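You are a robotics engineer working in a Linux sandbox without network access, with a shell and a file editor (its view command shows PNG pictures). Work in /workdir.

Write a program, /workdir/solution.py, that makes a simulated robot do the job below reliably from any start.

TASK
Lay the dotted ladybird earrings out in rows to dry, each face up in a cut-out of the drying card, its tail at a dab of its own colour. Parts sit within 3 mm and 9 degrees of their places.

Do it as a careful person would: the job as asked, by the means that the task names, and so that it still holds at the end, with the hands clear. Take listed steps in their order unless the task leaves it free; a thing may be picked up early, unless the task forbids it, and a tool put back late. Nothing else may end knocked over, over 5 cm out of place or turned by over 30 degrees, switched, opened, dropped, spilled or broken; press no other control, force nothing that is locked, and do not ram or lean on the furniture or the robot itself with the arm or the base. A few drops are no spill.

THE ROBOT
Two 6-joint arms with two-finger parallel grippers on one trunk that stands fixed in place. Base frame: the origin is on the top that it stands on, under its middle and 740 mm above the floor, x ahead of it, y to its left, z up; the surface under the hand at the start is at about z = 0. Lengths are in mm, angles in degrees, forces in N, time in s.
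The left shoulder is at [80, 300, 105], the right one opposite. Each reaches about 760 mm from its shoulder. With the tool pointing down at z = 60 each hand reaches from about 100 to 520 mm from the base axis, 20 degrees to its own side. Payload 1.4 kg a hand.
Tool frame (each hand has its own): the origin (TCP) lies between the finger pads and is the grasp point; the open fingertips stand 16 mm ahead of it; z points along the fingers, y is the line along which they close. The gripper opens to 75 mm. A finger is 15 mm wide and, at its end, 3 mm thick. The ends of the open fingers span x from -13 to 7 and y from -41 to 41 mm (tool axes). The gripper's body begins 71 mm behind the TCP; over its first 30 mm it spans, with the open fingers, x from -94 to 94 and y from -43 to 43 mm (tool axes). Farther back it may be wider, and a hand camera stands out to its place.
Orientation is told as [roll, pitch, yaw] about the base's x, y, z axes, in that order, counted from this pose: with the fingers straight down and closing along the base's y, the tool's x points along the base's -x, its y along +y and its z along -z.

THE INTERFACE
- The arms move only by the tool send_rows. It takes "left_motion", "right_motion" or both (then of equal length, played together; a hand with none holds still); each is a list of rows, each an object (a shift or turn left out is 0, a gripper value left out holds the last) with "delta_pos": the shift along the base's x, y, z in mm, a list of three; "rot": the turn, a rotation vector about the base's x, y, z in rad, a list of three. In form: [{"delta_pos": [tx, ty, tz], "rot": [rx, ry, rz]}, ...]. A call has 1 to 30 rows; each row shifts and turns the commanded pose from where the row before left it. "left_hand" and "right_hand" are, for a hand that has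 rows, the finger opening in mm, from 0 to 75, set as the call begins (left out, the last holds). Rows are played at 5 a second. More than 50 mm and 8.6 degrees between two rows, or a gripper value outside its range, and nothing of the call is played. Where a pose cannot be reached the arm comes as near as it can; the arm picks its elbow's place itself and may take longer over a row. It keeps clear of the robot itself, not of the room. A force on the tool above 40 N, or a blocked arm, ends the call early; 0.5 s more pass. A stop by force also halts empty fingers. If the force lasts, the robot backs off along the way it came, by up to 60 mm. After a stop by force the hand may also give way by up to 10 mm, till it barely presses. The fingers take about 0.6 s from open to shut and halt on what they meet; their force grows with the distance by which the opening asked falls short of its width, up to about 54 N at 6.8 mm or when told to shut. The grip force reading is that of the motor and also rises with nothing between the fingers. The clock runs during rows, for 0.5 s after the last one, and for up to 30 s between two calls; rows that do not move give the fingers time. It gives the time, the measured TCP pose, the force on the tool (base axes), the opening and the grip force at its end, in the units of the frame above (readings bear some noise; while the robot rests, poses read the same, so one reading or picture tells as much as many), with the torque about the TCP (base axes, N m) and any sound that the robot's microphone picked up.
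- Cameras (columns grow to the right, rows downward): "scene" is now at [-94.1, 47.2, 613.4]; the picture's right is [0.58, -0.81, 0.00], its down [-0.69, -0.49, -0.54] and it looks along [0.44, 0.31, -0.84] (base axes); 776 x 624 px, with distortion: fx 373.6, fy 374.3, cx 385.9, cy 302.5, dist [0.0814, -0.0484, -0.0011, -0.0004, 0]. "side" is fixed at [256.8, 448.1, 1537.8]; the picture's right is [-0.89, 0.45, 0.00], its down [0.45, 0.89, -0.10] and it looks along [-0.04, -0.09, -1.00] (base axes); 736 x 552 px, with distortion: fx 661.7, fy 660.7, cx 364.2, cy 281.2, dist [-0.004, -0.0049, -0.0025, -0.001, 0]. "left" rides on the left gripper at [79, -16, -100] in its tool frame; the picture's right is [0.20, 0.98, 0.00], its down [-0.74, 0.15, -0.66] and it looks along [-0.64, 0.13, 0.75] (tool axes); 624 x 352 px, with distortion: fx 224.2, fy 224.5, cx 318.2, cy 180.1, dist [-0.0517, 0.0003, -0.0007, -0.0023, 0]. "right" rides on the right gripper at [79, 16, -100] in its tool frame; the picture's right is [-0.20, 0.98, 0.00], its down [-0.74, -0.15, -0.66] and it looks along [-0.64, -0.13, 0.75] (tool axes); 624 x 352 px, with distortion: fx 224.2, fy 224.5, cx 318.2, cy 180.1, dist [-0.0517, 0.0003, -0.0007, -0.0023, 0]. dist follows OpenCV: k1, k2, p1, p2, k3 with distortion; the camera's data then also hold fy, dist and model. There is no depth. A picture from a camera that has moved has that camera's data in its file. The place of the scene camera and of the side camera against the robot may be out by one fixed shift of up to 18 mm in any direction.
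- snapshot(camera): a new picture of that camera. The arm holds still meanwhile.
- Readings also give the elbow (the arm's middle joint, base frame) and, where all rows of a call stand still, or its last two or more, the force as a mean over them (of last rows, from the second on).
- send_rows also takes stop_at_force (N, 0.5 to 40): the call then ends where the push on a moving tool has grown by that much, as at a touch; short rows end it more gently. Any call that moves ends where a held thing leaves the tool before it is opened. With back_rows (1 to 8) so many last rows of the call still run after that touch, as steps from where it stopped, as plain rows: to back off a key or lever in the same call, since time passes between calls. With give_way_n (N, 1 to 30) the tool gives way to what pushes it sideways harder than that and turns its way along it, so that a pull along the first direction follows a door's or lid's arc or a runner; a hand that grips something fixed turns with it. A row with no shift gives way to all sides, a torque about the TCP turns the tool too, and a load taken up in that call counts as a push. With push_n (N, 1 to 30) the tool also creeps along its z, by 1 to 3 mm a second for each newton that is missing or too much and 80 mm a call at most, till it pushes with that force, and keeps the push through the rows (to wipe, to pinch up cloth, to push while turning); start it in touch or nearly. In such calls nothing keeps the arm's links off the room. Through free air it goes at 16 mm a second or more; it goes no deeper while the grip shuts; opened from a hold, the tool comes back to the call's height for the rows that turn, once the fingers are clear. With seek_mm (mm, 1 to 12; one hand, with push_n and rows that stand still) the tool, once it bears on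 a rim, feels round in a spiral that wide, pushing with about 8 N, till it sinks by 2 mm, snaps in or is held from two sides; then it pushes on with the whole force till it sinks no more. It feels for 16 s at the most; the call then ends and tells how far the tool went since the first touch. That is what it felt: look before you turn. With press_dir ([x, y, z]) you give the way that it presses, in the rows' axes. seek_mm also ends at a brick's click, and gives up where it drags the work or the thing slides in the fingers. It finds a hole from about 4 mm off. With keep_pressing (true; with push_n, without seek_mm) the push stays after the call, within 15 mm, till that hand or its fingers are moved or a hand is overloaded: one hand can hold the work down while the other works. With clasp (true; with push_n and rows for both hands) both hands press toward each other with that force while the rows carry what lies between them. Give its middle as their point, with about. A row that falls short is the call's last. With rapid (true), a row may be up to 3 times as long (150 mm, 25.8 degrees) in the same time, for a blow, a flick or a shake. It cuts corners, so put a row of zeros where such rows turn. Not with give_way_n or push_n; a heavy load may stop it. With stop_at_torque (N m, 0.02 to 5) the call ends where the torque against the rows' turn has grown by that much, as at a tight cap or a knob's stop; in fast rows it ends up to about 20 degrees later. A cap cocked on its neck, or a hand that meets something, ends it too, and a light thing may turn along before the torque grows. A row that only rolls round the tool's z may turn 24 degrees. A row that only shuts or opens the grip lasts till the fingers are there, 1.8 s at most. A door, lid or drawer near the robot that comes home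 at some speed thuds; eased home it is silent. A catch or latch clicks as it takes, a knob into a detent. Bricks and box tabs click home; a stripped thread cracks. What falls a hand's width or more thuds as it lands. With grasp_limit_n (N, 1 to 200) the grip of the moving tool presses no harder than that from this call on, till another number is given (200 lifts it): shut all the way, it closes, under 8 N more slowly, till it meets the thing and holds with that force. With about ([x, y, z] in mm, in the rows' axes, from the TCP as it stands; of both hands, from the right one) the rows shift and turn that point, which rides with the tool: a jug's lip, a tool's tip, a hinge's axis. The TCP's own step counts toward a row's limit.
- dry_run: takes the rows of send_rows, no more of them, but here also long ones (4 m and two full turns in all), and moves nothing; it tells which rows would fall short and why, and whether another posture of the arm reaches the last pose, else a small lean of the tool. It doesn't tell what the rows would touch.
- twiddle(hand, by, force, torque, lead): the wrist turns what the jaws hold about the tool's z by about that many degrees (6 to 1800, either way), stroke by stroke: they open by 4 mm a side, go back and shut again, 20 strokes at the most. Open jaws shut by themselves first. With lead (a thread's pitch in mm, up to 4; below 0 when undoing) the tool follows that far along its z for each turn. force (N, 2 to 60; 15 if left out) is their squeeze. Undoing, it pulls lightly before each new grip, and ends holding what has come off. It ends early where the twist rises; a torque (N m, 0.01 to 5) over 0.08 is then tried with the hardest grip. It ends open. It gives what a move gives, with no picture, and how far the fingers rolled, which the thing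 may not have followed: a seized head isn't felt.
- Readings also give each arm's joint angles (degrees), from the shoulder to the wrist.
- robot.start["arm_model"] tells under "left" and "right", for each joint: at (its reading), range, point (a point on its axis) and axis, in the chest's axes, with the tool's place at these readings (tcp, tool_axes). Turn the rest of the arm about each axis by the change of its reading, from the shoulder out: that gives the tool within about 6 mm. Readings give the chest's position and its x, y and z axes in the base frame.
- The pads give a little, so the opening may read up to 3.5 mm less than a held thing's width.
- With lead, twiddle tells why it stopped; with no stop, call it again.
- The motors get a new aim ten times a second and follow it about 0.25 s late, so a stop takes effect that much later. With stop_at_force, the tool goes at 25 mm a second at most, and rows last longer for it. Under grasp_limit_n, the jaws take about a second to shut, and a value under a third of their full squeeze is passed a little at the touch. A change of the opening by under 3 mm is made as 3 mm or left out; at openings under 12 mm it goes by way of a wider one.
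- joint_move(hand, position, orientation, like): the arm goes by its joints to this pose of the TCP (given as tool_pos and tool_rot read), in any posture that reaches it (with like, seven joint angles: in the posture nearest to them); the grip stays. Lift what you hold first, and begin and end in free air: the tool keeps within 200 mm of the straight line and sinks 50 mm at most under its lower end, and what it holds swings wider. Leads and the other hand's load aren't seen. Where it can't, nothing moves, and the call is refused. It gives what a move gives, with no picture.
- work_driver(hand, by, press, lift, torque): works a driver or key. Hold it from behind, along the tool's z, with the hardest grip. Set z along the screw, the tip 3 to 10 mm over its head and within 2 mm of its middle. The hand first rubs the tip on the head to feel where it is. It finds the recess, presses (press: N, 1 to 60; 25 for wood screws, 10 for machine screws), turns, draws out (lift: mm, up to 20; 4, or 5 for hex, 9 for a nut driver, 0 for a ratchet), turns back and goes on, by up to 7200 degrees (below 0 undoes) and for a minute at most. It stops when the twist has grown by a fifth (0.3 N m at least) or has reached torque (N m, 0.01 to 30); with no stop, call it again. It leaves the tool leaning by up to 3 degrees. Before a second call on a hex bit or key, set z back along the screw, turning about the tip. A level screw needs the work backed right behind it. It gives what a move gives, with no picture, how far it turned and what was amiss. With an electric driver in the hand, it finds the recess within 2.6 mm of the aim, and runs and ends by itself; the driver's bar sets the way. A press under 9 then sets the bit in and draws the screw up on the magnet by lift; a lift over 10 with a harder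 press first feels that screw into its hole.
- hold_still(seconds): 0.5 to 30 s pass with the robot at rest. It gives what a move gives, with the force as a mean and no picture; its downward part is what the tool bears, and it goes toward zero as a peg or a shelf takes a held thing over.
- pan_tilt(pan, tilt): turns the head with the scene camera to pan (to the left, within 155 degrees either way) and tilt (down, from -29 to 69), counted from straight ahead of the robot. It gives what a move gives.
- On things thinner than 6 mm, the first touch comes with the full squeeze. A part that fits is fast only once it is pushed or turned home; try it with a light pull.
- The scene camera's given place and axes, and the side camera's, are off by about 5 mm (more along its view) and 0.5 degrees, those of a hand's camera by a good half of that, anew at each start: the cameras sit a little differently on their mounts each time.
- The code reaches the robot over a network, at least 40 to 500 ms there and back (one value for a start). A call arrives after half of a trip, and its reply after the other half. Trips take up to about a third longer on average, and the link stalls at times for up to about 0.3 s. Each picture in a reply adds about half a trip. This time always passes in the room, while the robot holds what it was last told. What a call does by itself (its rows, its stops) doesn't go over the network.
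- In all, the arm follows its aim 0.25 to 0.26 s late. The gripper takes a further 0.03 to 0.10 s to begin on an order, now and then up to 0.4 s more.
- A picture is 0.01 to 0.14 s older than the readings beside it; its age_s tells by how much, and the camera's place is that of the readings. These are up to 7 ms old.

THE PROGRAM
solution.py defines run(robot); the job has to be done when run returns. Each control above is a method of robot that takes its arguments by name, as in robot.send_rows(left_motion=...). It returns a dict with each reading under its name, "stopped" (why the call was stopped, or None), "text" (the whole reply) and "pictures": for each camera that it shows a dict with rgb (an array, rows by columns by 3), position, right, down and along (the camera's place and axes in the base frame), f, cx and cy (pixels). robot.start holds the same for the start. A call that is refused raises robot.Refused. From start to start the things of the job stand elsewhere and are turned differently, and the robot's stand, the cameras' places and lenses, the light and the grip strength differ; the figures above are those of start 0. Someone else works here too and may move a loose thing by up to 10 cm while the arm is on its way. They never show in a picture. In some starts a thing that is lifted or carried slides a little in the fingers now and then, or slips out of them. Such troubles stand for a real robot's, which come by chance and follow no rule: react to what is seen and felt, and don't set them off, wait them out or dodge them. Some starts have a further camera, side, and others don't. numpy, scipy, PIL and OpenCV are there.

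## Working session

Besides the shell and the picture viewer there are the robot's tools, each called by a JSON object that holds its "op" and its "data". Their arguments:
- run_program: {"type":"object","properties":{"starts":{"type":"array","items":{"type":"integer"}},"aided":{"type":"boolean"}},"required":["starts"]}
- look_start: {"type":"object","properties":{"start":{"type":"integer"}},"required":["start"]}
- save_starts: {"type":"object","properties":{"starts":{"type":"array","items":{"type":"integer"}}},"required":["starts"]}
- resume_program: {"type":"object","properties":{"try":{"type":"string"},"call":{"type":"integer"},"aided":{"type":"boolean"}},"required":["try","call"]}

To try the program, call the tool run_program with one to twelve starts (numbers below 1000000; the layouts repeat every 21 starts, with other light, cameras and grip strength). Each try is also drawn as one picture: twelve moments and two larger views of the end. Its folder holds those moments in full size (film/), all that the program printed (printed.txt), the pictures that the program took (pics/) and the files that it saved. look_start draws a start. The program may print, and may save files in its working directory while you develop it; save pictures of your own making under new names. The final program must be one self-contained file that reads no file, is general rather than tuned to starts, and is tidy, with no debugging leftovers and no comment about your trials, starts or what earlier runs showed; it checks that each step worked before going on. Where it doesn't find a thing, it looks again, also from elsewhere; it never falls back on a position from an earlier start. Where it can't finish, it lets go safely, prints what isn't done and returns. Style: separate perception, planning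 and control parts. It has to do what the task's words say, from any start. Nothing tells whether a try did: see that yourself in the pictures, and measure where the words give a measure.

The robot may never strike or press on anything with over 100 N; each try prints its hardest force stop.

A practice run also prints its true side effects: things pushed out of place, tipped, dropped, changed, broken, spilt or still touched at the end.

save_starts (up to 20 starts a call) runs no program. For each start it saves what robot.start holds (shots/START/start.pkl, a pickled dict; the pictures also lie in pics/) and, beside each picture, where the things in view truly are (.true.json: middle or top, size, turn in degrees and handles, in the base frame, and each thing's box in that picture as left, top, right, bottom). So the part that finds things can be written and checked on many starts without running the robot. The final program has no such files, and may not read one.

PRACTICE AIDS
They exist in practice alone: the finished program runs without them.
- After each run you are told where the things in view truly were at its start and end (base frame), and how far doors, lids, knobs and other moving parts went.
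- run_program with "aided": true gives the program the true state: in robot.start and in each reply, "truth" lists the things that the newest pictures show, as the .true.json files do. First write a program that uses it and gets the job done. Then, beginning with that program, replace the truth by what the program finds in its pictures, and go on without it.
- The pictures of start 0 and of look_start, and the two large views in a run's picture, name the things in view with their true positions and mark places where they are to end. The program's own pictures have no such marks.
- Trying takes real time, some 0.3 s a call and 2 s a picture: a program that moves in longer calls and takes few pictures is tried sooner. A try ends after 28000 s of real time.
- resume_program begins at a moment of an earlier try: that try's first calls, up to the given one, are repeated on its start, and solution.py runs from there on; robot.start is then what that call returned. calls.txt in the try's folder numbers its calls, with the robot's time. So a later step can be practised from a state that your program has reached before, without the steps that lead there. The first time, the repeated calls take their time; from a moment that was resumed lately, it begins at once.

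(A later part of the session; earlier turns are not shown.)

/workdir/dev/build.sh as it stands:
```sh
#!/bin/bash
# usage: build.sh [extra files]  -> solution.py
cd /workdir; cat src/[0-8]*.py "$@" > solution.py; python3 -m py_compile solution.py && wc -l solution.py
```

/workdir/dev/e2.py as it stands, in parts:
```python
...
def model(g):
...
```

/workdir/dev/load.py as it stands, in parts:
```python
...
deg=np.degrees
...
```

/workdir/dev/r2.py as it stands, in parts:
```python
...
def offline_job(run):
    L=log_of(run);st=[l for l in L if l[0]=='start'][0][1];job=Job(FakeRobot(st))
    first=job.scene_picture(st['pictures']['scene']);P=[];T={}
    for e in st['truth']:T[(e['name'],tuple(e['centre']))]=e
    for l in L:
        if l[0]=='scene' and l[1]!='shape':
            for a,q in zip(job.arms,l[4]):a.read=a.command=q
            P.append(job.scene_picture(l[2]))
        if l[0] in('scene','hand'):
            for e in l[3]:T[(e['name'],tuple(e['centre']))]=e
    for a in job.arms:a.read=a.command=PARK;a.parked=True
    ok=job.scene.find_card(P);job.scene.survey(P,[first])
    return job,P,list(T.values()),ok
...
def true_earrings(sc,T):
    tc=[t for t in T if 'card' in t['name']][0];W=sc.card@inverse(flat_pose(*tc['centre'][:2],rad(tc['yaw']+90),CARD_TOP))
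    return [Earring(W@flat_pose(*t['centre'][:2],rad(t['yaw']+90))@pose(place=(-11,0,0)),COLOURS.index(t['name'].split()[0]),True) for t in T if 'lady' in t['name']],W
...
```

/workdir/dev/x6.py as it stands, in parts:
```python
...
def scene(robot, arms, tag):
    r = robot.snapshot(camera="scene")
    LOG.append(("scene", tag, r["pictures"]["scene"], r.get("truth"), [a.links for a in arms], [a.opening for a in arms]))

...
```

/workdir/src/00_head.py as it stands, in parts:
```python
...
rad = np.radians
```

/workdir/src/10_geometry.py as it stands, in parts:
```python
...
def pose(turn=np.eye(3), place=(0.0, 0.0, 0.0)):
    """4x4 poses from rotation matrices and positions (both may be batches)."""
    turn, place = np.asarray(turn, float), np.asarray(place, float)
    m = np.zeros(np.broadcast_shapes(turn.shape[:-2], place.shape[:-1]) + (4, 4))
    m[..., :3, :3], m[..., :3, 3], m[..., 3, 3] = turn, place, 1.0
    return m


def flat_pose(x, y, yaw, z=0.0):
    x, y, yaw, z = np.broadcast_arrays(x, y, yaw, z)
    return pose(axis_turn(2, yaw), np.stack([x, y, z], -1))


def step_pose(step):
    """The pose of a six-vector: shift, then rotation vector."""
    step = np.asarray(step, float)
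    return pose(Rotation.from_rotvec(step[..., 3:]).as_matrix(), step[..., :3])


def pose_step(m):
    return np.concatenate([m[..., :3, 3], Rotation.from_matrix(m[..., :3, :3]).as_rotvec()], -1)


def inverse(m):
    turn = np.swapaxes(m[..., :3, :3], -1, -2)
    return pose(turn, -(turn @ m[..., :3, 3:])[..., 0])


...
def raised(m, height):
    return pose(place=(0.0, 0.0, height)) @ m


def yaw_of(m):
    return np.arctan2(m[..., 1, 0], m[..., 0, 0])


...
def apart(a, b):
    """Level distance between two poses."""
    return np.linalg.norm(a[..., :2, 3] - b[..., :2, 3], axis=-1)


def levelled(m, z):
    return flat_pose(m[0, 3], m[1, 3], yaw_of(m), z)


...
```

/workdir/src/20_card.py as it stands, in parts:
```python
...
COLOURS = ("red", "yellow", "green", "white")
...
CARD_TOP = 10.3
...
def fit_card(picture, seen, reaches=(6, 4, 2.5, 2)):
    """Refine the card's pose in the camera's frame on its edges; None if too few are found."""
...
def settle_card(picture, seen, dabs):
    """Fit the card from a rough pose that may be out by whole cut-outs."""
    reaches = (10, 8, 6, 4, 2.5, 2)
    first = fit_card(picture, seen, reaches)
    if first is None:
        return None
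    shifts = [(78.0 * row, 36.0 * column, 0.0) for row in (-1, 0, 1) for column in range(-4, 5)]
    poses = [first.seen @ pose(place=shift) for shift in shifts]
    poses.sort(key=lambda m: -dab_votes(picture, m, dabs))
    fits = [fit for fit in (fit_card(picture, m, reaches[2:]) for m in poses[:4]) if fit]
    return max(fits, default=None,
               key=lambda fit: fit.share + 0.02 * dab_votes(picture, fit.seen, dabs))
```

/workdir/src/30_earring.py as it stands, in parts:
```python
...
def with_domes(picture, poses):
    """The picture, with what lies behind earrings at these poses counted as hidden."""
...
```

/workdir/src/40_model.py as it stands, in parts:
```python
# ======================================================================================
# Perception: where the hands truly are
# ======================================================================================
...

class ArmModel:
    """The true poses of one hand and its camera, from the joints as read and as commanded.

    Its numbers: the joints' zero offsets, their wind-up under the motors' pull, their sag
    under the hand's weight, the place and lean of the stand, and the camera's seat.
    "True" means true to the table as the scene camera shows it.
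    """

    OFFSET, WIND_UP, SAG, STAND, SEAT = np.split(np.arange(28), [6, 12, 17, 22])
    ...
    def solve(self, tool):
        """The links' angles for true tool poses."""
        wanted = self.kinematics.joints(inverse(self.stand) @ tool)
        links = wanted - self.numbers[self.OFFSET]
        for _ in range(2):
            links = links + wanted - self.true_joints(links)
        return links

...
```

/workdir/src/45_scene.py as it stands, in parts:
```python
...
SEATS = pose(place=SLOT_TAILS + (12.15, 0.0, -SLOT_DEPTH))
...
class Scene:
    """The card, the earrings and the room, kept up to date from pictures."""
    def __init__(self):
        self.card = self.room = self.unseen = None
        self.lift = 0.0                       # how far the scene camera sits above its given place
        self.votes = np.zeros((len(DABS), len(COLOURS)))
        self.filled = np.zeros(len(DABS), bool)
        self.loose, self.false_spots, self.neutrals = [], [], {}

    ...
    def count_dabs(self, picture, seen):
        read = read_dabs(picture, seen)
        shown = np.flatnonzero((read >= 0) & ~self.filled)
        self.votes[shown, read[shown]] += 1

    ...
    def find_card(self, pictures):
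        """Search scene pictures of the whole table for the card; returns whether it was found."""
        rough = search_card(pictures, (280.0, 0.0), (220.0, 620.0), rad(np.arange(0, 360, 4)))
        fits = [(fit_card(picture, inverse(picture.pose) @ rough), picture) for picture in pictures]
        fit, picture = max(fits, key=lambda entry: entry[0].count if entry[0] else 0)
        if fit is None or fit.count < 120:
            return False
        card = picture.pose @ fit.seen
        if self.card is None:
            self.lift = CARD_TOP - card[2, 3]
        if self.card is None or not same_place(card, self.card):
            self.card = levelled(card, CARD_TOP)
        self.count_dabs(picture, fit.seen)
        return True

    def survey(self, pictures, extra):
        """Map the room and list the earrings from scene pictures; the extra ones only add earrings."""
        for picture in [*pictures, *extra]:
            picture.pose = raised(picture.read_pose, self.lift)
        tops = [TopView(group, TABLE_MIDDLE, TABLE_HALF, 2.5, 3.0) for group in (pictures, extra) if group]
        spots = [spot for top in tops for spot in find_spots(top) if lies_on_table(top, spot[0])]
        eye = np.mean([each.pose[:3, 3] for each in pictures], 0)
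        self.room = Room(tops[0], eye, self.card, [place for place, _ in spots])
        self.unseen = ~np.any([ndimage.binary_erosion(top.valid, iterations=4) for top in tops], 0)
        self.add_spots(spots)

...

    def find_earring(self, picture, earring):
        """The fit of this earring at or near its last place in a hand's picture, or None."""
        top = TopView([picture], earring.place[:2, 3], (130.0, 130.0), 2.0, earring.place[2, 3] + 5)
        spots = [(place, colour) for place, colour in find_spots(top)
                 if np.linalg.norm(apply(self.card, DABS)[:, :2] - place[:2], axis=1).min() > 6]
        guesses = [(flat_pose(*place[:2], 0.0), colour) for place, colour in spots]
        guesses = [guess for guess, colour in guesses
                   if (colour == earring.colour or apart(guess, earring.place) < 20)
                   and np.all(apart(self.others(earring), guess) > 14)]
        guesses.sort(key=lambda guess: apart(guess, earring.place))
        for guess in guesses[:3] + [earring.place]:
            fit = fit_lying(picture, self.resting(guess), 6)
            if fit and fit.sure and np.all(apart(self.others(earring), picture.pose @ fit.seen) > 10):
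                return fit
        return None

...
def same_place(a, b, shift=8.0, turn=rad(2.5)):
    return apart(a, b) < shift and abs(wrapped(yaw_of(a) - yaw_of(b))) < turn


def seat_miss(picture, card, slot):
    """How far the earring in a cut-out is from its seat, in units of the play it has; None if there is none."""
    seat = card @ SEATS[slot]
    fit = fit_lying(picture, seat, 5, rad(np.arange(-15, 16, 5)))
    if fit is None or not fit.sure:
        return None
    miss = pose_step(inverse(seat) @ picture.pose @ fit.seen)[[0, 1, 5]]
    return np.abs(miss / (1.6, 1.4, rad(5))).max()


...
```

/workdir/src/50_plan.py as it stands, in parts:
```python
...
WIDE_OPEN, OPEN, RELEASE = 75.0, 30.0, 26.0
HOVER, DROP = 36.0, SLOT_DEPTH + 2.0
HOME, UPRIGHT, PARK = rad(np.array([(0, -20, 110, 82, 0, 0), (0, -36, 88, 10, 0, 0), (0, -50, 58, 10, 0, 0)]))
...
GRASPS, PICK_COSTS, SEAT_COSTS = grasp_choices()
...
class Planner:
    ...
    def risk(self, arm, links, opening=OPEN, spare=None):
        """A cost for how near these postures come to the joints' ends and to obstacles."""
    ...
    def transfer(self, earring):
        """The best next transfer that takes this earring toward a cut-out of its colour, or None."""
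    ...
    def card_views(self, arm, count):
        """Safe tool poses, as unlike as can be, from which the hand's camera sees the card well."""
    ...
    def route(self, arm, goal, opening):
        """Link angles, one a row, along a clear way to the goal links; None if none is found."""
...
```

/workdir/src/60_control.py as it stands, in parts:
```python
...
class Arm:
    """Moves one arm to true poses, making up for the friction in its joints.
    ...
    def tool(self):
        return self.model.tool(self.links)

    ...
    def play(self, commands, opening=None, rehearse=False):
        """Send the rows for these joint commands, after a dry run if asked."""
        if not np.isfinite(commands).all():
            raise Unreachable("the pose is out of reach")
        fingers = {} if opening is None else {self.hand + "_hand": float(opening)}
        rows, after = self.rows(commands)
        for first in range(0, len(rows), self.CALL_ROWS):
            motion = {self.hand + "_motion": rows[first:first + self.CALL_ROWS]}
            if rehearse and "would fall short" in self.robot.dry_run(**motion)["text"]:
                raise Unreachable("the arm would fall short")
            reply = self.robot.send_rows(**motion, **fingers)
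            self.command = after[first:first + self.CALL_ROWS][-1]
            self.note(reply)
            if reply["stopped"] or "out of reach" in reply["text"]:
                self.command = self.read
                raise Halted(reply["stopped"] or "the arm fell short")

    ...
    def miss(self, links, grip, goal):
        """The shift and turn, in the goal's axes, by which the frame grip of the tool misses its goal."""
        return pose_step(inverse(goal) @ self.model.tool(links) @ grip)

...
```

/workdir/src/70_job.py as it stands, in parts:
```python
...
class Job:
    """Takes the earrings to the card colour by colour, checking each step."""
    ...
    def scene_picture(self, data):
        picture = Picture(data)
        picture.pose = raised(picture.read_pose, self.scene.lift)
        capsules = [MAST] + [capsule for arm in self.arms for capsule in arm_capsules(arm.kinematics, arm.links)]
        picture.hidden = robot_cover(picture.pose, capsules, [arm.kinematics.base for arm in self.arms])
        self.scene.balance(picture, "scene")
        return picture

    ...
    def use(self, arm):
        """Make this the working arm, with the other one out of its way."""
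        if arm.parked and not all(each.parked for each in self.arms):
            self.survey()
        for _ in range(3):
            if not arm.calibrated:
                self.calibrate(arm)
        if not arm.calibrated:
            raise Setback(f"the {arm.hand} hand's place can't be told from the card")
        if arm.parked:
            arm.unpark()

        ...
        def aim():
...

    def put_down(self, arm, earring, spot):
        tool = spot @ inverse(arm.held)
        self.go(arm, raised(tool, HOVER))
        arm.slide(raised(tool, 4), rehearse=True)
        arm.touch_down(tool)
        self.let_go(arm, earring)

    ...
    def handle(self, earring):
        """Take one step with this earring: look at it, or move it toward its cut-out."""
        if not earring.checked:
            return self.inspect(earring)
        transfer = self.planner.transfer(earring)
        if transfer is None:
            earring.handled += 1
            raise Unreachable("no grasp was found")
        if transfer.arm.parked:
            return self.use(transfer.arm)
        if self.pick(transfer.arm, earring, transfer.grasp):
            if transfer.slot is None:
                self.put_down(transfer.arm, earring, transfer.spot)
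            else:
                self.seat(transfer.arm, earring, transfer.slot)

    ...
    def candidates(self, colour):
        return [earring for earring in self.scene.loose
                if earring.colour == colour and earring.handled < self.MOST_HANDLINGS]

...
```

View /workdir/dev/a.png

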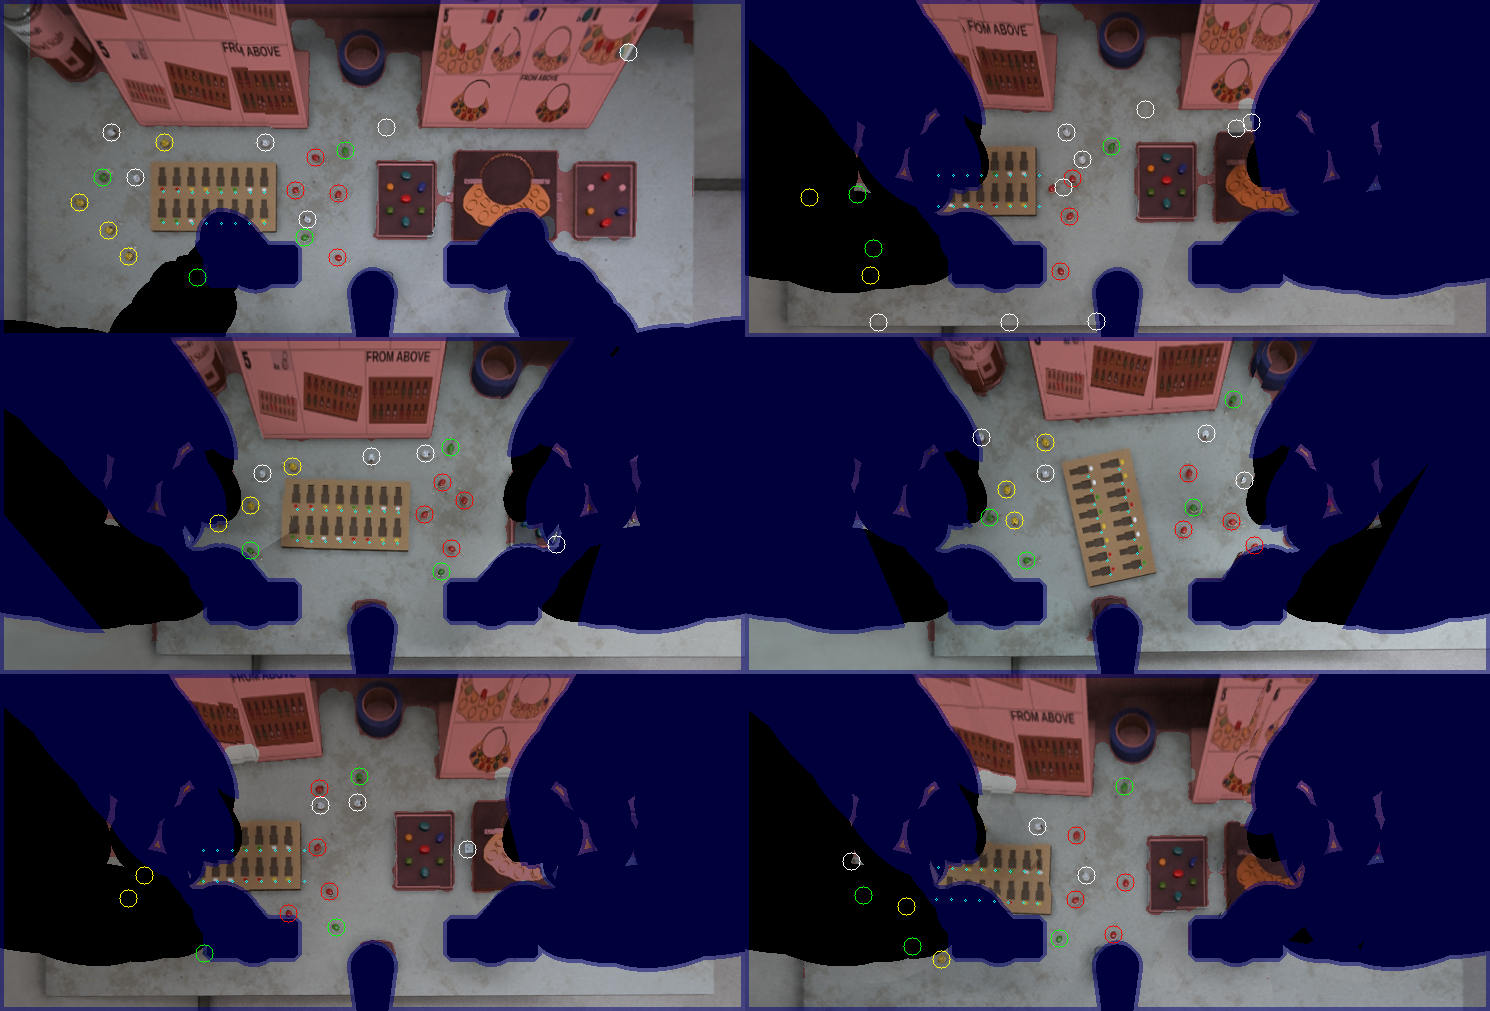

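```bash
cd /workdir; python3 - <<'E'
p='/workdir/src/40_model.py';s=open(p).read()
s=s.replace("# Perception: where the hands truly are","# Perception: where the hands and the cameras truly are")
s=s.replace('''class ArmModel:''','''class HeadModel:
    """The scene camera's pose, corrected for its seat and height so that its pictures agree."""

    SPREAD = np.r_[5, 5, 8, rad([0.5] * 3), 10]
    VIEW_NOISE = np.r_[1.0, 1.0, 1.5, rad([0.3, 0.3, 0.15])]

    def __init__(self):
        self.numbers = np.zeros(7)

    def camera(self, read_pose):
        return raised(read_pose @ step_pose(self.numbers[:6]), self.numbers[6])

    def calibrate(self, views):
        """Fit the numbers to views of the card, each (the camera's pose as read, the card as seen)."""
        read, seen = (np.array(part) for part in zip(*views))
        first = levelled(read[0] @ seen[0], CARD_TOP)

        def residuals(x):
            self.numbers = self.SPREAD * x[:7]
            misses = pose_step(inverse(first @ flat_pose(*x[7:])) @ self.camera(read) @ seen)
            return np.r_[x[:7], (misses / self.VIEW_NOISE).ravel()]

        residuals(least_squares(residuals, np.zeros(10), loss="soft_l1", f_scale=2.0, max_nfev=30).x)


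class ArmModel:''')
open(p,'w').write(s)

p='/workdir/src/20_card.py';s=open(p).read()
s=s.replace('''    poses = [first.seen @ pose(place=shift) for shift in shifts]
''','''    poses = [first.seen @ pose(place=shift) for shift in sorted(shifts, key=np.linalg.norm)]
''')
open(p,'w').write(s)

p='/workdir/src/45_scene.py';s=open(p).read()
s=s.replace('''        self.lift = 0.0                       # how far the scene camera sits above its given place
''','''        self.head = HeadModel()
''')
old=s[s.index("        fits = [(fit_card(picture, inverse"):s.index("    def survey(self")]
new='''        fits = [(settle_card(with_domes(picture, rough @ SEATS[self.filled]), inverse(picture.pose) @ rough, self.dabs),
                 picture) for picture in pictures]
        fits = sorted(((fit, picture) for fit, picture in fits if fit and fit.count > 120 and fit.share > 0.5),
                      key=lambda entry: -entry[0].count)
        if not fits:
            return False
        fit, picture = fits[0]
        if self.card is None:
            self.head.calibrate([(each.read_pose, other.seen) for other, each in fits
                                 if apart(each.pose @ other.seen, picture.pose @ fit.seen) < 30])
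        card = levelled(self.head.camera(picture.read_pose) @ fit.seen, CARD_TOP)
        if self.card is None or not same_place(card, self.card):
            self.card = card
        self.count_dabs(picture, fit.seen)
        return True

'''
s=s.replace(old,new).replace("raised(picture.read_pose, self.lift)","self.head.camera(picture.read_pose)")
open(p,'w').write(s)
p='/workdir/src/70_job.py';s=open(p).read()
s=s.replace("raised(picture.read_pose, self.scene.lift)","self.scene.head.camera(picture.read_pose)")
open(p,'w').write(s)
E
cat > dev/trace.py <<'E'


# ---- development only ----
import pickle, time, traceback
np.set_printoptions(suppress=True, linewidth=190, precision=2)
LOG, TR, T0, ST = [], open("trace.txt", "w"), time.time(), dict(call=0, pic=0, t=0, depth=0, truth=None, job=None)
KK = np.array([1, 1, 1, 57.3, 57.3, 57.3])
def tr(*a):
    print("%4d p%3d %5.0fs" % (ST["call"], ST["pic"], ST["t"]), " " * ST["depth"], *a, file=TR, flush=True)
def fp(m): return "(%.0f %.0f %.0f %.0f°)" % (*m[:3, 3], np.degrees(yaw_of(m)))
def show(x):
    if isinstance(x, Arm): return x.hand
    if isinstance(x, Earring): return "%s%s%s h%d" % (COLOURS[x.colour], fp(x.place), "c" * x.checked, x.handled)
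    if isinstance(x, EarringFit): return "fit d%.2f s%.2f k%.2f h%.2f c%d" % (x.dots, x.seam, x.hook, x.head, x.colour)
    if isinstance(x, Transfer):
        i = np.abs(GRASPS - x.grasp).sum((1, 2)).argmin()
        return "T[%s g(%d,%d,%d) cost %.1f slot %s spot %s]" % (x.arm.hand, (0, 180)[i // 7 % 2], (0, 13, -13, 26, -26, 39, -39)[i // 14], (0, 10, -10, 20, -20, 29, -29)[i % 7], x.cost, x.slot, x.spot is not None and fp(x.spot))
    if isinstance(x, np.ndarray) and x.shape == (4, 4): return fp(x)
    if isinstance(x, Picture): return "pic"
    if isinstance(x, float): return "%.2f" % x
    if isinstance(x, Exception): return repr(x)
    if isinstance(x, (list, tuple)) and len(x) < 6: return "[" + ",".join(show(y) for y in x) + "]"
    return str(x)[:60] if not callable(x) else "fn"
def wrap(owner, name, before=True, after=False):
    f = getattr(owner, name) if owner else globals()[name]
    def g(*a, **k):
        args = a[1:] if owner else a
        if before: tr(name, *map(show, args))
        ST["depth"] += 1; t = time.process_time()
        try: r = f(*a, **k)
        except Exception as e:
            tr("!", name, repr(e)); raise
        finally: ST["depth"] -= 1
        if after: tr(name, "->", show(r), "%.1fs" % (time.process_time() - t))
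        return r
    if owner: setattr(owner, name, g)
    else: globals()[name] = g
for n in "survey inspect pick seat put_down recover search check_card calibrate lay_out look_round".split(): wrap(Job, n)
wrap(Planner, "transfer", False, True); wrap(Scene, "find_earring", False, True); wrap(None, "seat_miss", False, True)
_settle = Arm.settle
def settle(self, aim, tol, tries):
    ms = []
    def aim2():
        grip, goal = aim(); ms.append(self.miss(self.links, grip, goal)); return grip, goal
    try: return _settle(self, aim2, tol, tries)
    finally:
        LOG.append(("settle", ST["call"], ms))
        if ms: tr("settle", len(ms) - 1, ms[0] * KK, ms[-1] * KK)
Arm.settle = settle
_held = fit_held
def fit_held(p, mount, held):
    r = _held(p, mount, held); d = None if r is None else pose_step(inverse(held) @ r) * KK
    LOG.append(("held", ST["pic"], held, r))
    if d is None or abs(d[:2]).max() > .6 or abs(d[5]) > 2: tr("held change", d)
    return r
_cal = ArmModel.calibrate
def cal(self, views, card, tips=None):
    r = _cal(self, views, card, tips)
    if tips is not None: tr("cal", r, (self.numbers - self.USUAL) / self.SPREAD); LOG.append(("cal", ST["pic"], views, card, tips, self.numbers))
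    return r
ArmModel.calibrate = cal
_sv = Scene.survey
def sv(self, pics, extra):
    _sv(self, pics, extra); tr("card", fp(self.card), "dabs", "".join("rygw?"[d] for d in self.dabs), "walls", np.array(self.room.walls), "loose", len(self.loose), " ".join("%s%.0f,%.0f" % ("rygw"[e.colour], *e.place[:2, 3]) for e in self.loose))
Scene.survey = sv
_bal = Scene.balance
def bal(self, p, cam):
    _bal(self, p, cam); job = ST["job"]
    LOG.append(("pic", ST["pic"], dict(call=ST["call"], cam=cam, pose=p.pose, read_pose=p.read_pose, neutral=p.neutral, focal=p.focal, centre=p.centre, dist=p.dist, card=self.card, filled=self.filled.copy(), votes=self.votes.copy(), head=self.head.numbers,
        loose=[(e.place, e.colour, e.checked, e.handled) for e in self.loose], truth=ST["truth"],
        arms=[dict(read=a.read, command=a.command, numbers=a.model.numbers, held=a.held, opening=a.opening, parked=a.parked, calibrated=a.calibrated) for a in job.arms])))
Scene.balance = bal
_init = Job.__init__
def init(self, robot): ST["job"] = self; _init(self, robot)
Job.__init__ = init
class Proxy:
    def __init__(self, robot): self.robot, self.start, self.Refused = robot, robot.start, robot.Refused; ST["truth"] = robot.start.get("truth")
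    def __getattr__(self, name):
        def call(**k):
            r = getattr(self.robot, name)(**k); ST["call"] += 1; ST["t"] = r.get("t", ST["t"])
            if r.get("pictures"): ST["pic"] += 1; ST["truth"] = r.get("truth")
            if r.get("stopped") or "out of reach" in r["text"] or "fall short" in r["text"]: tr("REPLY", name, r["text"] if name == "dry_run" else (r.get("stopped"), [l for l in r["text"].split("\n") if "force" in l or "reach" in l]))
            if name == "send_rows": LOG.append(("move", ST["call"], {a: b for a, b in r.items() if a not in ("text", "truth", "pictures")}, [a.command for a in ST["job"].arms]))
            if "sound" in r["text"] or "heard" in r["text"]: tr("SOUND", [l for l in r["text"].split("\n") if "sound" in l or "heard" in l])
            return r
        return call
_run = run
def run(robot):
    LOG.append(("start", robot.start))
    try: _run(Proxy(robot))
    except Exception: tr(traceback.format_exc()); print(traceback.format_exc()[-600:])
    finally:
        pickle.dump(LOG, open("log.pkl", "wb")); t = open("trace.txt").read()
        print("calls", ST["call"], "pics", ST["pic"], "real %.0f s" % (time.time() - T0), "cpu %.0f" % time.process_time(), {k: t.count(" " + k + " ") for k in ("pick", "seat", "put_down", "recover", "search", "calibrate")})
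E
sed -i 's/sc.lift/sc.head.numbers[6]/' dev/r2.py; python3 dev/r2.py 014_start10 013_start{0,1,6,7,9,12} | cut -c1-330; dev/build.sh dev/trace.py
```

```text
014_start10 True 15 lift -3 W [ -1.81 -10.82  -0.43] dabs 00112233223-1-1-1-11 walls [np.float64(800.0), np.float64(862.5)] missed [] err 4.8 wrongcol 0 false [([145.0, 662.0], 1), ([628.0, -638.0], 2), ([600.0, -645.0], 3), ([250.0, 580.0], 3), ([402.0, -32.0], 3)] 5.2s
013_start0 True 15 lift -2 W [-9.92 -2.93  0.16] dabs -1-1-1-1-1233-1-1330011 walls [inf, inf] missed [([136.0, 301.0], 2), ([351.0, 669.0], 3), ([339.0, 624.0], 3), ([409.0, 512.0], 1)] err 4.8 wrongcol 0 false [([-85.0, 270.0], 3), ([252.0, 138.0], 3), ([-82.0, 52.0], 3), ([448.0, -70.0], 3), ([488.0, 10.0], 3), ([412.0, -335.
013_start1 True 15 lift 2 W [5.37 6.47 0.38] dabs 0011223322330011 walls [inf, inf] missed [([163.0, 442.0], 1), ([261.0, 446.0], 2), ([421.0, 377.0], 3)] err 5.5 wrongcol 0 false [([292.0, 302.0], 1), ([195.0, -460.0], 3), ([255.0, -375.0], 2)] 5.0s
013_start6 True 16 lift -1 W [ 6.2  10.55  0.47] dabs 0011223322330011 walls [inf, inf] missed [([393.0, 358.0], 1)] err 6.0 wrongcol 0 false [] 4.8s
013_start7 True 15 lift -0 W [ 2.26 -7.65  0.28] dabs -1-1-1-1-1233-12330011 walls [inf, inf] missed [([342.0, 679.0], 1), ([282.0, 618.0], 2), ([418.0, 576.0], 3), ([345.0, 545.0], 3), ([425.0, 459.0], 1)] err 5.5 wrongcol 0 false [([215.0, 570.0], 1), ([280.0, -235.0], 3)] 4.8s
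013_start9 True 15 lift 2 W [-1.94  9.51  0.55] dabs -10112233-1-1-1-1-101-1 walls [inf, inf] missed [([301.0, 666.0], 1), ([284.0, 510.0], 3), ([341.0, 331.0], 1)] err 4.8 wrongcol 0 false [([148.0, 528.0], 1)] 4.9s
013_start12 True 16 lift 4 W [ 4.32 -3.75 -0.41] dabs 0011223322330011 walls [inf, np.float64(670.0)] missed [([288.0, 544.0], 1), ([121.0, 418.0], 1), ([117.0, 538.0], 2), ([175.0, 397.0], 1)] err 6.5 wrongcol 0 false [([208.0, -318.0], 2), ([238.0, -282.0], 0), ([572.0, -320.0], 3)] 4.8s
2035 solution.py
```

```bash
cd /workdir; cat > dev/p1.py <<'E'
exec(open('/workdir/dev/r2.py').read().split("if __name__")[0])
def gname(g):
    i=np.abs(GRASPS-g).sum((1,2)).argmin();return ((0,180)[i//7%2],(0,13,-13,26,-26,39,-39)[i//14],(0,10,-10,20,-20,29,-29)[i%7])
for run in sys.argv[1:]:
    job,P,T,ok=offline_job(run);sc=job.scene;pl=job.planner
    E,W=true_earrings(sc,T);sc.loose=E;sc.votes=np.eye(4)[[0,0,1,1,2,2,3,3,2,2,3,3,0,0,1,1]]
    a=min(job.arms,key=lambda arm:np.linalg.norm(arm.kinematics.base-sc.card[:3,3]));a.parked=False;a.read=a.command=HOME
    t0=time.time();V=pl.card_views(a,11);print(run,a.hand,'views',len(V),pl.risk(a,a.model.solve(V),75),'home',pl.risk(a,HOME[None]),'%.1f'%(time.time()-t0));a.calibrated=True
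    for c in range(4):
      n=0
      while job.candidates(c) and n<12:
        n+=1;e=min(job.candidates(c),key=pl.urgency);t0=time.time();t=pl.transfer(e);t1=time.time()
        if t is None: print('  NONE',e.place[:2,3]);sc.loose.remove(e);continue
        for b in job.arms:
            if b is t.arm and b.parked:b.read=b.command=HOME
            b.parked=b is not t.arm
        a=t.arm;a.calibrated=True;r=[]
        dest=sc.card@SEATS[t.slot] if t.slot is not None else t.spot
        for g in (e.place,dest):
            q=a.model.solve(raised(g@t.grasp,HOVER));path=pl.route(a,q,OPEN);r.append(None if path is None else (len(path),round(float(pl.risk(a,path).max()),1),int(a.kinematics.tool(path)[:,2,3].max())));a.read=a.command=q
        print('  ',c,e.place[:2,3].round(),round(deg(yaw_of(e.place))),a.hand,gname(t.grasp),'%.1f'%t.cost,t.slot,None if t.spot is None else t.spot[:2,3],r,'%.1f %.1f'%(t1-t0,time.time()-t1))
        if t.slot is None:e.place=t.spot;e.handled+=1
        else:sc.loose.remove(e);sc.filled[t.slot]=True
E
python3 dev/p1.py 014_start10 013_start6
```

```text
014_start10 left views 11 [0.   0.   0.   0.   0.   0.92 0.   0.   0.   0.   0.69] home [1.78] 0.1
   0 [245. 193.] -40 left (0, 0, 0) 0.7 0 None [(9, 0.7, 162), (31, 0.4, 124)] 0.1 0.2
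   0 [77. 86.] -114 left (0, 0, -20) 4.7 1 None [(35, 1.5, 218), (27, 0.7, 91)] 0.0 0.3
   0 [236.  85.] 153 left (180, 0, 0) 7.6 None [240. 160.] [(35, 0.0, 214), (22, 0.0, 54)] 0.1 0.1
   0 [240. 160.] 24 left (0, -13, 0) 1.5 12 None [(28, 0.0, 54), (17, 0.0, 110)] 0.0 0.1
   0 [328. 141.] -104 left (0, -26, 20) 8.7 13 None [(21, 0.0, 62), (22, 0.5, 91)] 0.0 0.2
   1 [ 80. 612.] -16 left (0, 0, -10) 1.3 3 None [(15, 0.5, 62), (14, 0.0, 63)] 0.0 0.0
   1 [363. 520.] 111 left (0, -13, -10) 22.7 2 None [(28, 19.7, 192), (29, 15.0, 63)] 0.2 0.2
   1 [215. 733.] 68 left (0, 26, -20) 11.7 15 None [(19, 0.0, 63), (26, 0.7, 101)] 0.2 0.1
   2 [ 27. 439.] -157 left (180, 13, 29) 9.9 8 None [(29, 4.1, 220), (37, 0.3, 215)] 0.0 0.2
   2 [125. 172.] -72 left (0, 26, 20) 6.6 9 None [(41, 0.2, 79), (26, 0.5, 214)] 0.0 0.3
   2 [344.  67.] 19 left (0, -13, -10) 2.9 4 None [(38, 1.3, 164), (20, 0.4, 131)] 0.0 0.5
   2 [277. 675.] -34 left (0, 0, -10) 2.6 5 None [(23, 0.1, 217), (23, 0.1, 116)] 0.0 0.2
   3 [173. 165.] 78 left (0, 0, 10) 0.4 11 None [(20, 0.0, 63), (31, 0.1, 125)] 0.0 0.1
   3 [362. 269.] 94 left (180, -26, 29) 12.1 10 None [(28, 3.4, 119), (46, 2.4, 169)] 0.0 0.4
   3 [274. 591.] 32 left (0, 0, -10) 1.7 7 None [(22, 0.0, 62), (17, 0.1, 178)] 0.0 0.1
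   3 [388. 652.] -68 left (0, 26, -10) 15.7 6 None [(31, 8.2, 145), (29, 5.9, 220)] 0.2 0.3
013_start6 left views 11 [0.25 0.   0.   0.   0.   0.   0.   0.   0.   0.01 0.  ] home [85.3] 0.1
   0 [ 222. -172.] 167 left (180, 0, -20) 6.0 0 None [(19, 35.2, 165), (15, 0.4, 64)] 0.1 0.0
   0 [ 364. -184.] 3 right (0, 0, -20) 10.3 1 None [(18, 24.1, 165), (18, 0.0, 65)] 0.1 0.1
   0 [ 181. -335.] 134 right (180, -13, -29) 21.3 None [ 200. -220.] [(36, 11.7, 181), (38, 10.7, 218)] 0.3 0.3
   0 [ 200. -220.] -72 right (0, 0, 0) 0.6 12 None [(32, 0.5, 161), (29, 0.0, 64)] 0.0 0.1
   0 [ 241. -280.] -96 right (180, 0, 29) 4.7 13 None [(10, 0.0, 63), (28, 0.8, 65)] 0.0 0.0
   1 [254. 242.] -177 left (180, 0, 0) 3.7 2 None [(23, 31.7, 209), (15, 0.0, 63)] 0.1 0.1
   1 [331. 261.] -9 left (0, -13, 10) 9.3 None [240. 160.] [(26, 1.6, 108), (10, 0.8, 55)] 0.4 0.1
   1 [240. 160.] 24 left (180, 0, 0) 0.4 3 None [(28, 0.0, 55), (16, 0.0, 63)] 0.1 0.0
   1 [393. 358.] 103 left (180, 13, 29) 86.6 None [240. 220.] [(28, 75.4, 102), (28, 59.5, 216)] 0.4 0.4
   1 [240. 220.] 96 left (180, 0, 0) 1.4 14 None [(7, 0.0, 55), (14, 0.0, 65)] 0.0 0.0
   1 [436. 171.] 54 left (180, 0, 20) 10.3 None [220. 160.] [(12, 0.0, 65), (32, 0.2, 58)] 0.4 0.0
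   1 [220. 160.] -120 left (180, 0, -10) 2.4 15 None [(7, 0.0, 55), (24, 0.0, 67)] 0.0 0.0
   2 [156. 212.] -79 left (180, -26, 0) 9.4 4 None [(26, 5.0, 66), (30, 3.2, 63)] 0.5 0.0
   2 [261. 303.] -76 left (0, 0, 20) 15.9 None [240. 180.] [(16, 8.5, 63), (22, 7.5, 114)] 0.4 0.2
   2 [240. 180.] -144 left (180, 0, 0) 0.6 5 None [(36, 0.0, 218), (20, 0.0, 63)] 0.1 0.1
   2 [ 279. -195.] -121 right (180, 26, 0) 7.6 9 None [(21, 21.6, 162), (27, 0.2, 62)] 0.0 0.1
   2 [ 545. -292.] 150 right (180, 13, -29) 30.9 None [ 220. -200.] [(32, 19.0, 184), (29, 18.2, 111)] 0.4 1.2
   2 [ 220. -200.] 144 right (0, 0, 0) 0.2 8 None [(32, 0.0, 149), (14, 0.0, 62)] 0.0 0.1
   3 [ 350. -315.] 95 right (0, -39, 29) 31.1 None [ 220. -220.] [(13, 17.3, 62), (26, 13.2, 91)] 0.4 0.1
   3 [ 220. -220.] 96 right (0, 0, 0) 0.4 10 None [(10, 0.0, 55), (8, 0.0, 63)] 0.1 0.0
   3 [ 461. -224.] 171 right (0, -39, 20) 14.8 None [ 260. -160.] [(14, 1.6, 63), (42, 0.9, 181)] 0.4 0.1
   3 [ 260. -160.] -48 right (0, 0, 0) 0.6 11 None [(9, 0.0, 55), (26, 0.0, 63)] 0.1 0.0
   3 [359. 172.] 103 left (180, 0, 0) 4.1 6 None [(36, 38.2, 218), (6, 0.0, 64)] 0.0 0.2
   3 [449. 331.] 30 left (0, 0, -20) 61.3 None [220. 160.] [(25, 52.3, 94), (28, 44.8, 62)] 0.4 0.2
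   3 [220. 160.] 24 left (180, 0, 0) 0.9 7 None [(32, 0.0, 150), (15, 0.0, 64)] 0.0 0.1
```

{"op": "run_program", "data": {"starts": [15], "aided": true}}

```text
start 15: the program ran to its end; ended at 126 s after 66 calls; force stops 0; side effects: none; picture: runs/015_start15/film.png
truly, at the start (base frame, mm): drying card middle [261.0, -48.0, 6.0], turned -90.0 degrees; red ladybird earring middle [395.0, -128.0, 5.0], turned -111.0 degrees; red ladybird earring middle [258.0, -254.0, 5.0], turned -127.0 degrees; yellow ladybird earring middle [340.0, 256.0, 5.0], turned -130.0 degrees; yellow ladybird earring middle [169.0, 320.0, 5.0], turned -61.0 degrees; green ladybird earring middle [293.0, 331.0, 5.0], turned 150.0 degrees; white ladybird earring middle [412.0, -201.0, 5.0], turned -8.0 degrees; white ladybird earring middle [445.0, 325.0, 5.0], turned 137.0 degrees; green ladybird earring middle [347.0, -317.0, 5.0], turned -6.0 degrees; green ladybird earring middle [141.0, 76.0, 5.0], turned -156.0 degrees; white ladybird earring middle [402.0, -337.0, 5.0], turned -106.0 degrees; white ladybird earring middle [385.0, 207.0, 5.0], turned -89.0 degrees; red ladybird earring middle [238.0, -339.0, 5.0], turned -70.0 degrees; red ladybird earring middle [345.0, -260.0, 5.0], turned -121.0 degrees; yellow ladybird earring middle [445.0, 93.0, 5.0], turned -174.0 degrees; yellow ladybird earring middle [172.0, 182.0, 5.0], turned -43.0 degrees
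truly, at the end (base frame, mm): drying card middle [261.0, -48.0, 6.0], turned -90.0 degrees; red ladybird earring middle [395.0, -128.0, 5.0], turned -111.0 degrees; red ladybird earring middle [258.0, -254.0, 5.0], turned -127.0 degrees; yellow ladybird earring middle [340.0, 256.0, 5.0], turned -130.0 degrees; yellow ladybird earring middle [169.0, 320.0, 5.0], turned -61.0 degrees; green ladybird earring middle [156.0, -342.0, 5.0], turned -75.0 degrees; green ladybird earring middle [293.0, 331.0, 5.0], turned 150.0 degrees; white ladybird earring middle [412.0, -201.0, 5.0], turned -8.0 degrees; white ladybird earring middle [445.0, 325.0, 5.0], turned 137.0 degrees; green ladybird earring middle [347.0, -317.0, 5.0], turned -6.0 degrees; green ladybird earring middle [141.0, 76.0, 5.0], turned -156.0 degrees; white ladybird earring middle [402.0, -337.0, 5.0], turned -106.0 degrees; white ladybird earring middle [385.0, 207.0, 5.0], turned -89.0 degrees; red ladybird earring middle [238.0, -339.0, 5.0], turned -70.0 degrees; red ladybird earring middle [345.0, -260.0, 5.0], turned -121.0 degrees; yellow ladybird earring middle [445.0, 93.0, 5.0], turned -174.0 degrees
3, in locate
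    fit = self.scene.find_earring(picture, earring)
  File "solution.py", line 1971, in g
    try: r = f(*a, **k)
             ~^^^^^^^^^
  File "solution.py", line 1065, in find_earring
    spots = [(place, colour) for place, colour in find_spots(top)
                                                  ~~~~~~~~~~^^^^^
  File "solution.py", line 735, in find_spots
    ring = disk(19 / top.scale) - np.pad(disk(19 / top.scale - 1), 1)
           ~~~~~~~~~~~~~~~~~~~~~^~~~~~~~~~~~~~~~~~~~~~~~~~~~~~~~~~~~~
ValueError: operands could not be broadcast together with shapes (21,21) (19,19) 

calls 66 pics 18 real 78 s cpu 13 {'pick': 0, 'seat': 0, 'put_down': 0, 'recover': 0, 'search': 0, 'calibrate': 1}
```

```bash
cd /workdir; cat runs/015_start15/trace.txt | cut -c1-260 | head -30; sed -i 's|    ring = disk(19 / top.scale) - np.pad(disk(19 / top.scale - 1), 1)|    radius = round(19 / top.scale)\n    ring = disk(radius) - np.pad(disk(radius - 1), 1)|' src/35_room.py; dev/build.sh dev/trace.py
```

```text
   8 p  0    24s  survey [pic]
   8 p  0    24s   look_round
  14 p  3    30s   card (267 -53 10 -0°) dabs rryyggwwggwwrryy walls [  inf 422.5] loose 16 g305,338 r345,-260 g145,80 g358,-335 y165,310 r392,-130 w382,202 r260,-252 y338,258 w400,-340 y450,102 y172,170 w460,330 r238,-348 w420,-218 w188,340
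  14 p  3    30s  calibrate right
  51 p 14    93s   cal [0.59 0.68 0.76 0.8  0.56 0.63 0.65 0.84 0.6  0.87 0.68] [ 0.45 -0.32 -0.49  0.24  0.64 -0.41 -0.35  0.3  -0.32  0.39 -0.01 -0.06  0.14 -0.84  0.13  0.33 -0.03  0.74 -0.29 -1.42  0.21 -0.86  0.05 -0.87 -0.06 -0.32  0.42 -0.62]
  51 p 14    93s   survey
  55 p 14   106s    look_round
  61 p 17   112s    card (267 -53 10 -0°) dabs rryyggwwggwwrryy walls [  inf 422.5] loose 20 g305,338 r345,-260 g145,80 g358,-335 y165,310 r392,-130 w382,202 r260,-252 y338,258 w400,-340 y450,102 y172,170 w460,330 r238,-348 w420,-218 w188,340 w465,-470 w-70,19
  63 p 17   123s  lay_out 0
  63 p 17   123s   inspect red(238 -348 0 0°) h0
  66 p 18   126s     ! find_earring ValueError('operands could not be broadcast together with shapes (21,21) (19,19) ')
  66 p 18   126s    ! inspect ValueError('operands could not be broadcast together with shapes (21,21) (19,19) ')
  66 p 18   126s   ! lay_out ValueError('operands could not be broadcast together with shapes (21,21) (19,19) ')
  66 p 18   126s  Traceback (most recent call last):
  File "solution.py", line 2031, in run
    try: _run(Proxy(robot))
         ~~~~^^^^^^^^^^^^^^
  File "solution.py", line 1938, in run
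    job.work()
    ~~~~~~~~^^
  File "solution.py", line 1920, in work
    self.lay_out(colour)
    ~~~~~~~~~~~~^^^^^^^^
  File "solution.py", line 1971, in g
    try: r = f(*a, **k)
             ~^^^^^^^^^
  File "solution.py", line 1893, in lay_out
    self.handle(earring)
    ~~~~~~~~~~~^^^^^^^^^
  File "solution.py", line 1834, in handle
2036 solution.py
```

{"op": "run_program", "data": {"starts": [15], "aided": true}}

```text
start 15: the program ran to its end; ended at 10348 s after 5511 calls; force stops 0; side effects: none; picture: runs/016_start15/film.png
truly, at the start (base frame, mm): drying card middle [261.0, -48.0, 6.0], turned -90.0 degrees; red ladybird earring middle [395.0, -128.0, 5.0], turned -111.0 degrees; red ladybird earring middle [258.0, -254.0, 5.0], turned -127.0 degrees; yellow ladybird earring middle [340.0, 256.0, 5.0], turned -130.0 degrees; yellow ladybird earring middle [169.0, 320.0, 5.0], turned -61.0 degrees; green ladybird earring middle [293.0, 331.0, 5.0], turned 150.0 degrees; white ladybird earring middle [412.0, -201.0, 5.0], turned -8.0 degrees; white ladybird earring middle [445.0, 325.0, 5.0], turned 137.0 degrees; green ladybird earring middle [347.0, -317.0, 5.0], turned -6.0 degrees; green ladybird earring middle [141.0, 76.0, 5.0], turned -156.0 degrees; white ladybird earring middle [402.0, -337.0, 5.0], turned -106.0 degrees; white ladybird earring middle [385.0, 207.0, 5.0], turned -89.0 degrees; red ladybird earring middle [238.0, -339.0, 5.0], turned -70.0 degrees; red ladybird earring middle [345.0, -260.0, 5.0], turned -121.0 degrees; yellow ladybird earring middle [445.0, 93.0, 5.0], turned -174.0 degrees; yellow ladybird earring middle [172.0, 182.0, 5.0], turned -43.0 degrees
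truly, at the end (base frame, mm): drying card middle [261.0, -48.0, 6.0], turned -91.0 degrees; red ladybird earring middle [106.0, -84.0, 5.0], turned 149.0 degrees; red ladybird earring middle [230.0, -66.0, 13.0], turned -90.0 degrees; yellow ladybird earring middle [309.0, -30.0, 13.0], turned -91.0 degrees; yellow ladybird earring middle [287.0, 157.0, 5.0], turned 126.0 degrees; green ladybird earring middle [309.0, -102.0, 13.0], turned -90.0 degrees; green ladybird earring middle [233.0, 79.0, 13.0], turned -91.0 degrees; white ladybird earring middle [412.0, -201.0, 5.0], turned -8.0 degrees; white ladybird earring middle [445.0, 325.0, 5.0], turned 137.0 degrees; green ladybird earring middle [309.0, -66.0, 13.0], turned -91.0 degrees; green ladybird earring middle [233.0, 42.0, 13.0], turned -91.0 degrees; white ladybird earring middle [402.0, -337.0, 5.0], turned -106.0 degrees; white ladybird earring middle [385.0, 207.0, 5.0], turned -89.0 degrees; red ladybird earring middle [231.0, -100.0, 13.0], turned -90.0 degrees; red ladybird earring middle [311.0, 43.0, 13.0], turned -90.0 degrees; yellow ladybird earring middle [314.0, -18.0, 19.0], turned -99.0 degrees
Stopped early: the arm fell short
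Not done: no earring was seated at these dabs: red, red, yellow, yellow, green, green, white, white, green, green, white, white, red, red, yellow, yellow
calls 5511 pics 1515 real 7348 s cpu 1123 {'pick': 39, 'seat': 53, 'put_down': 22, 'recover': 41, 'search': 11, 'calibrate': 2}
```

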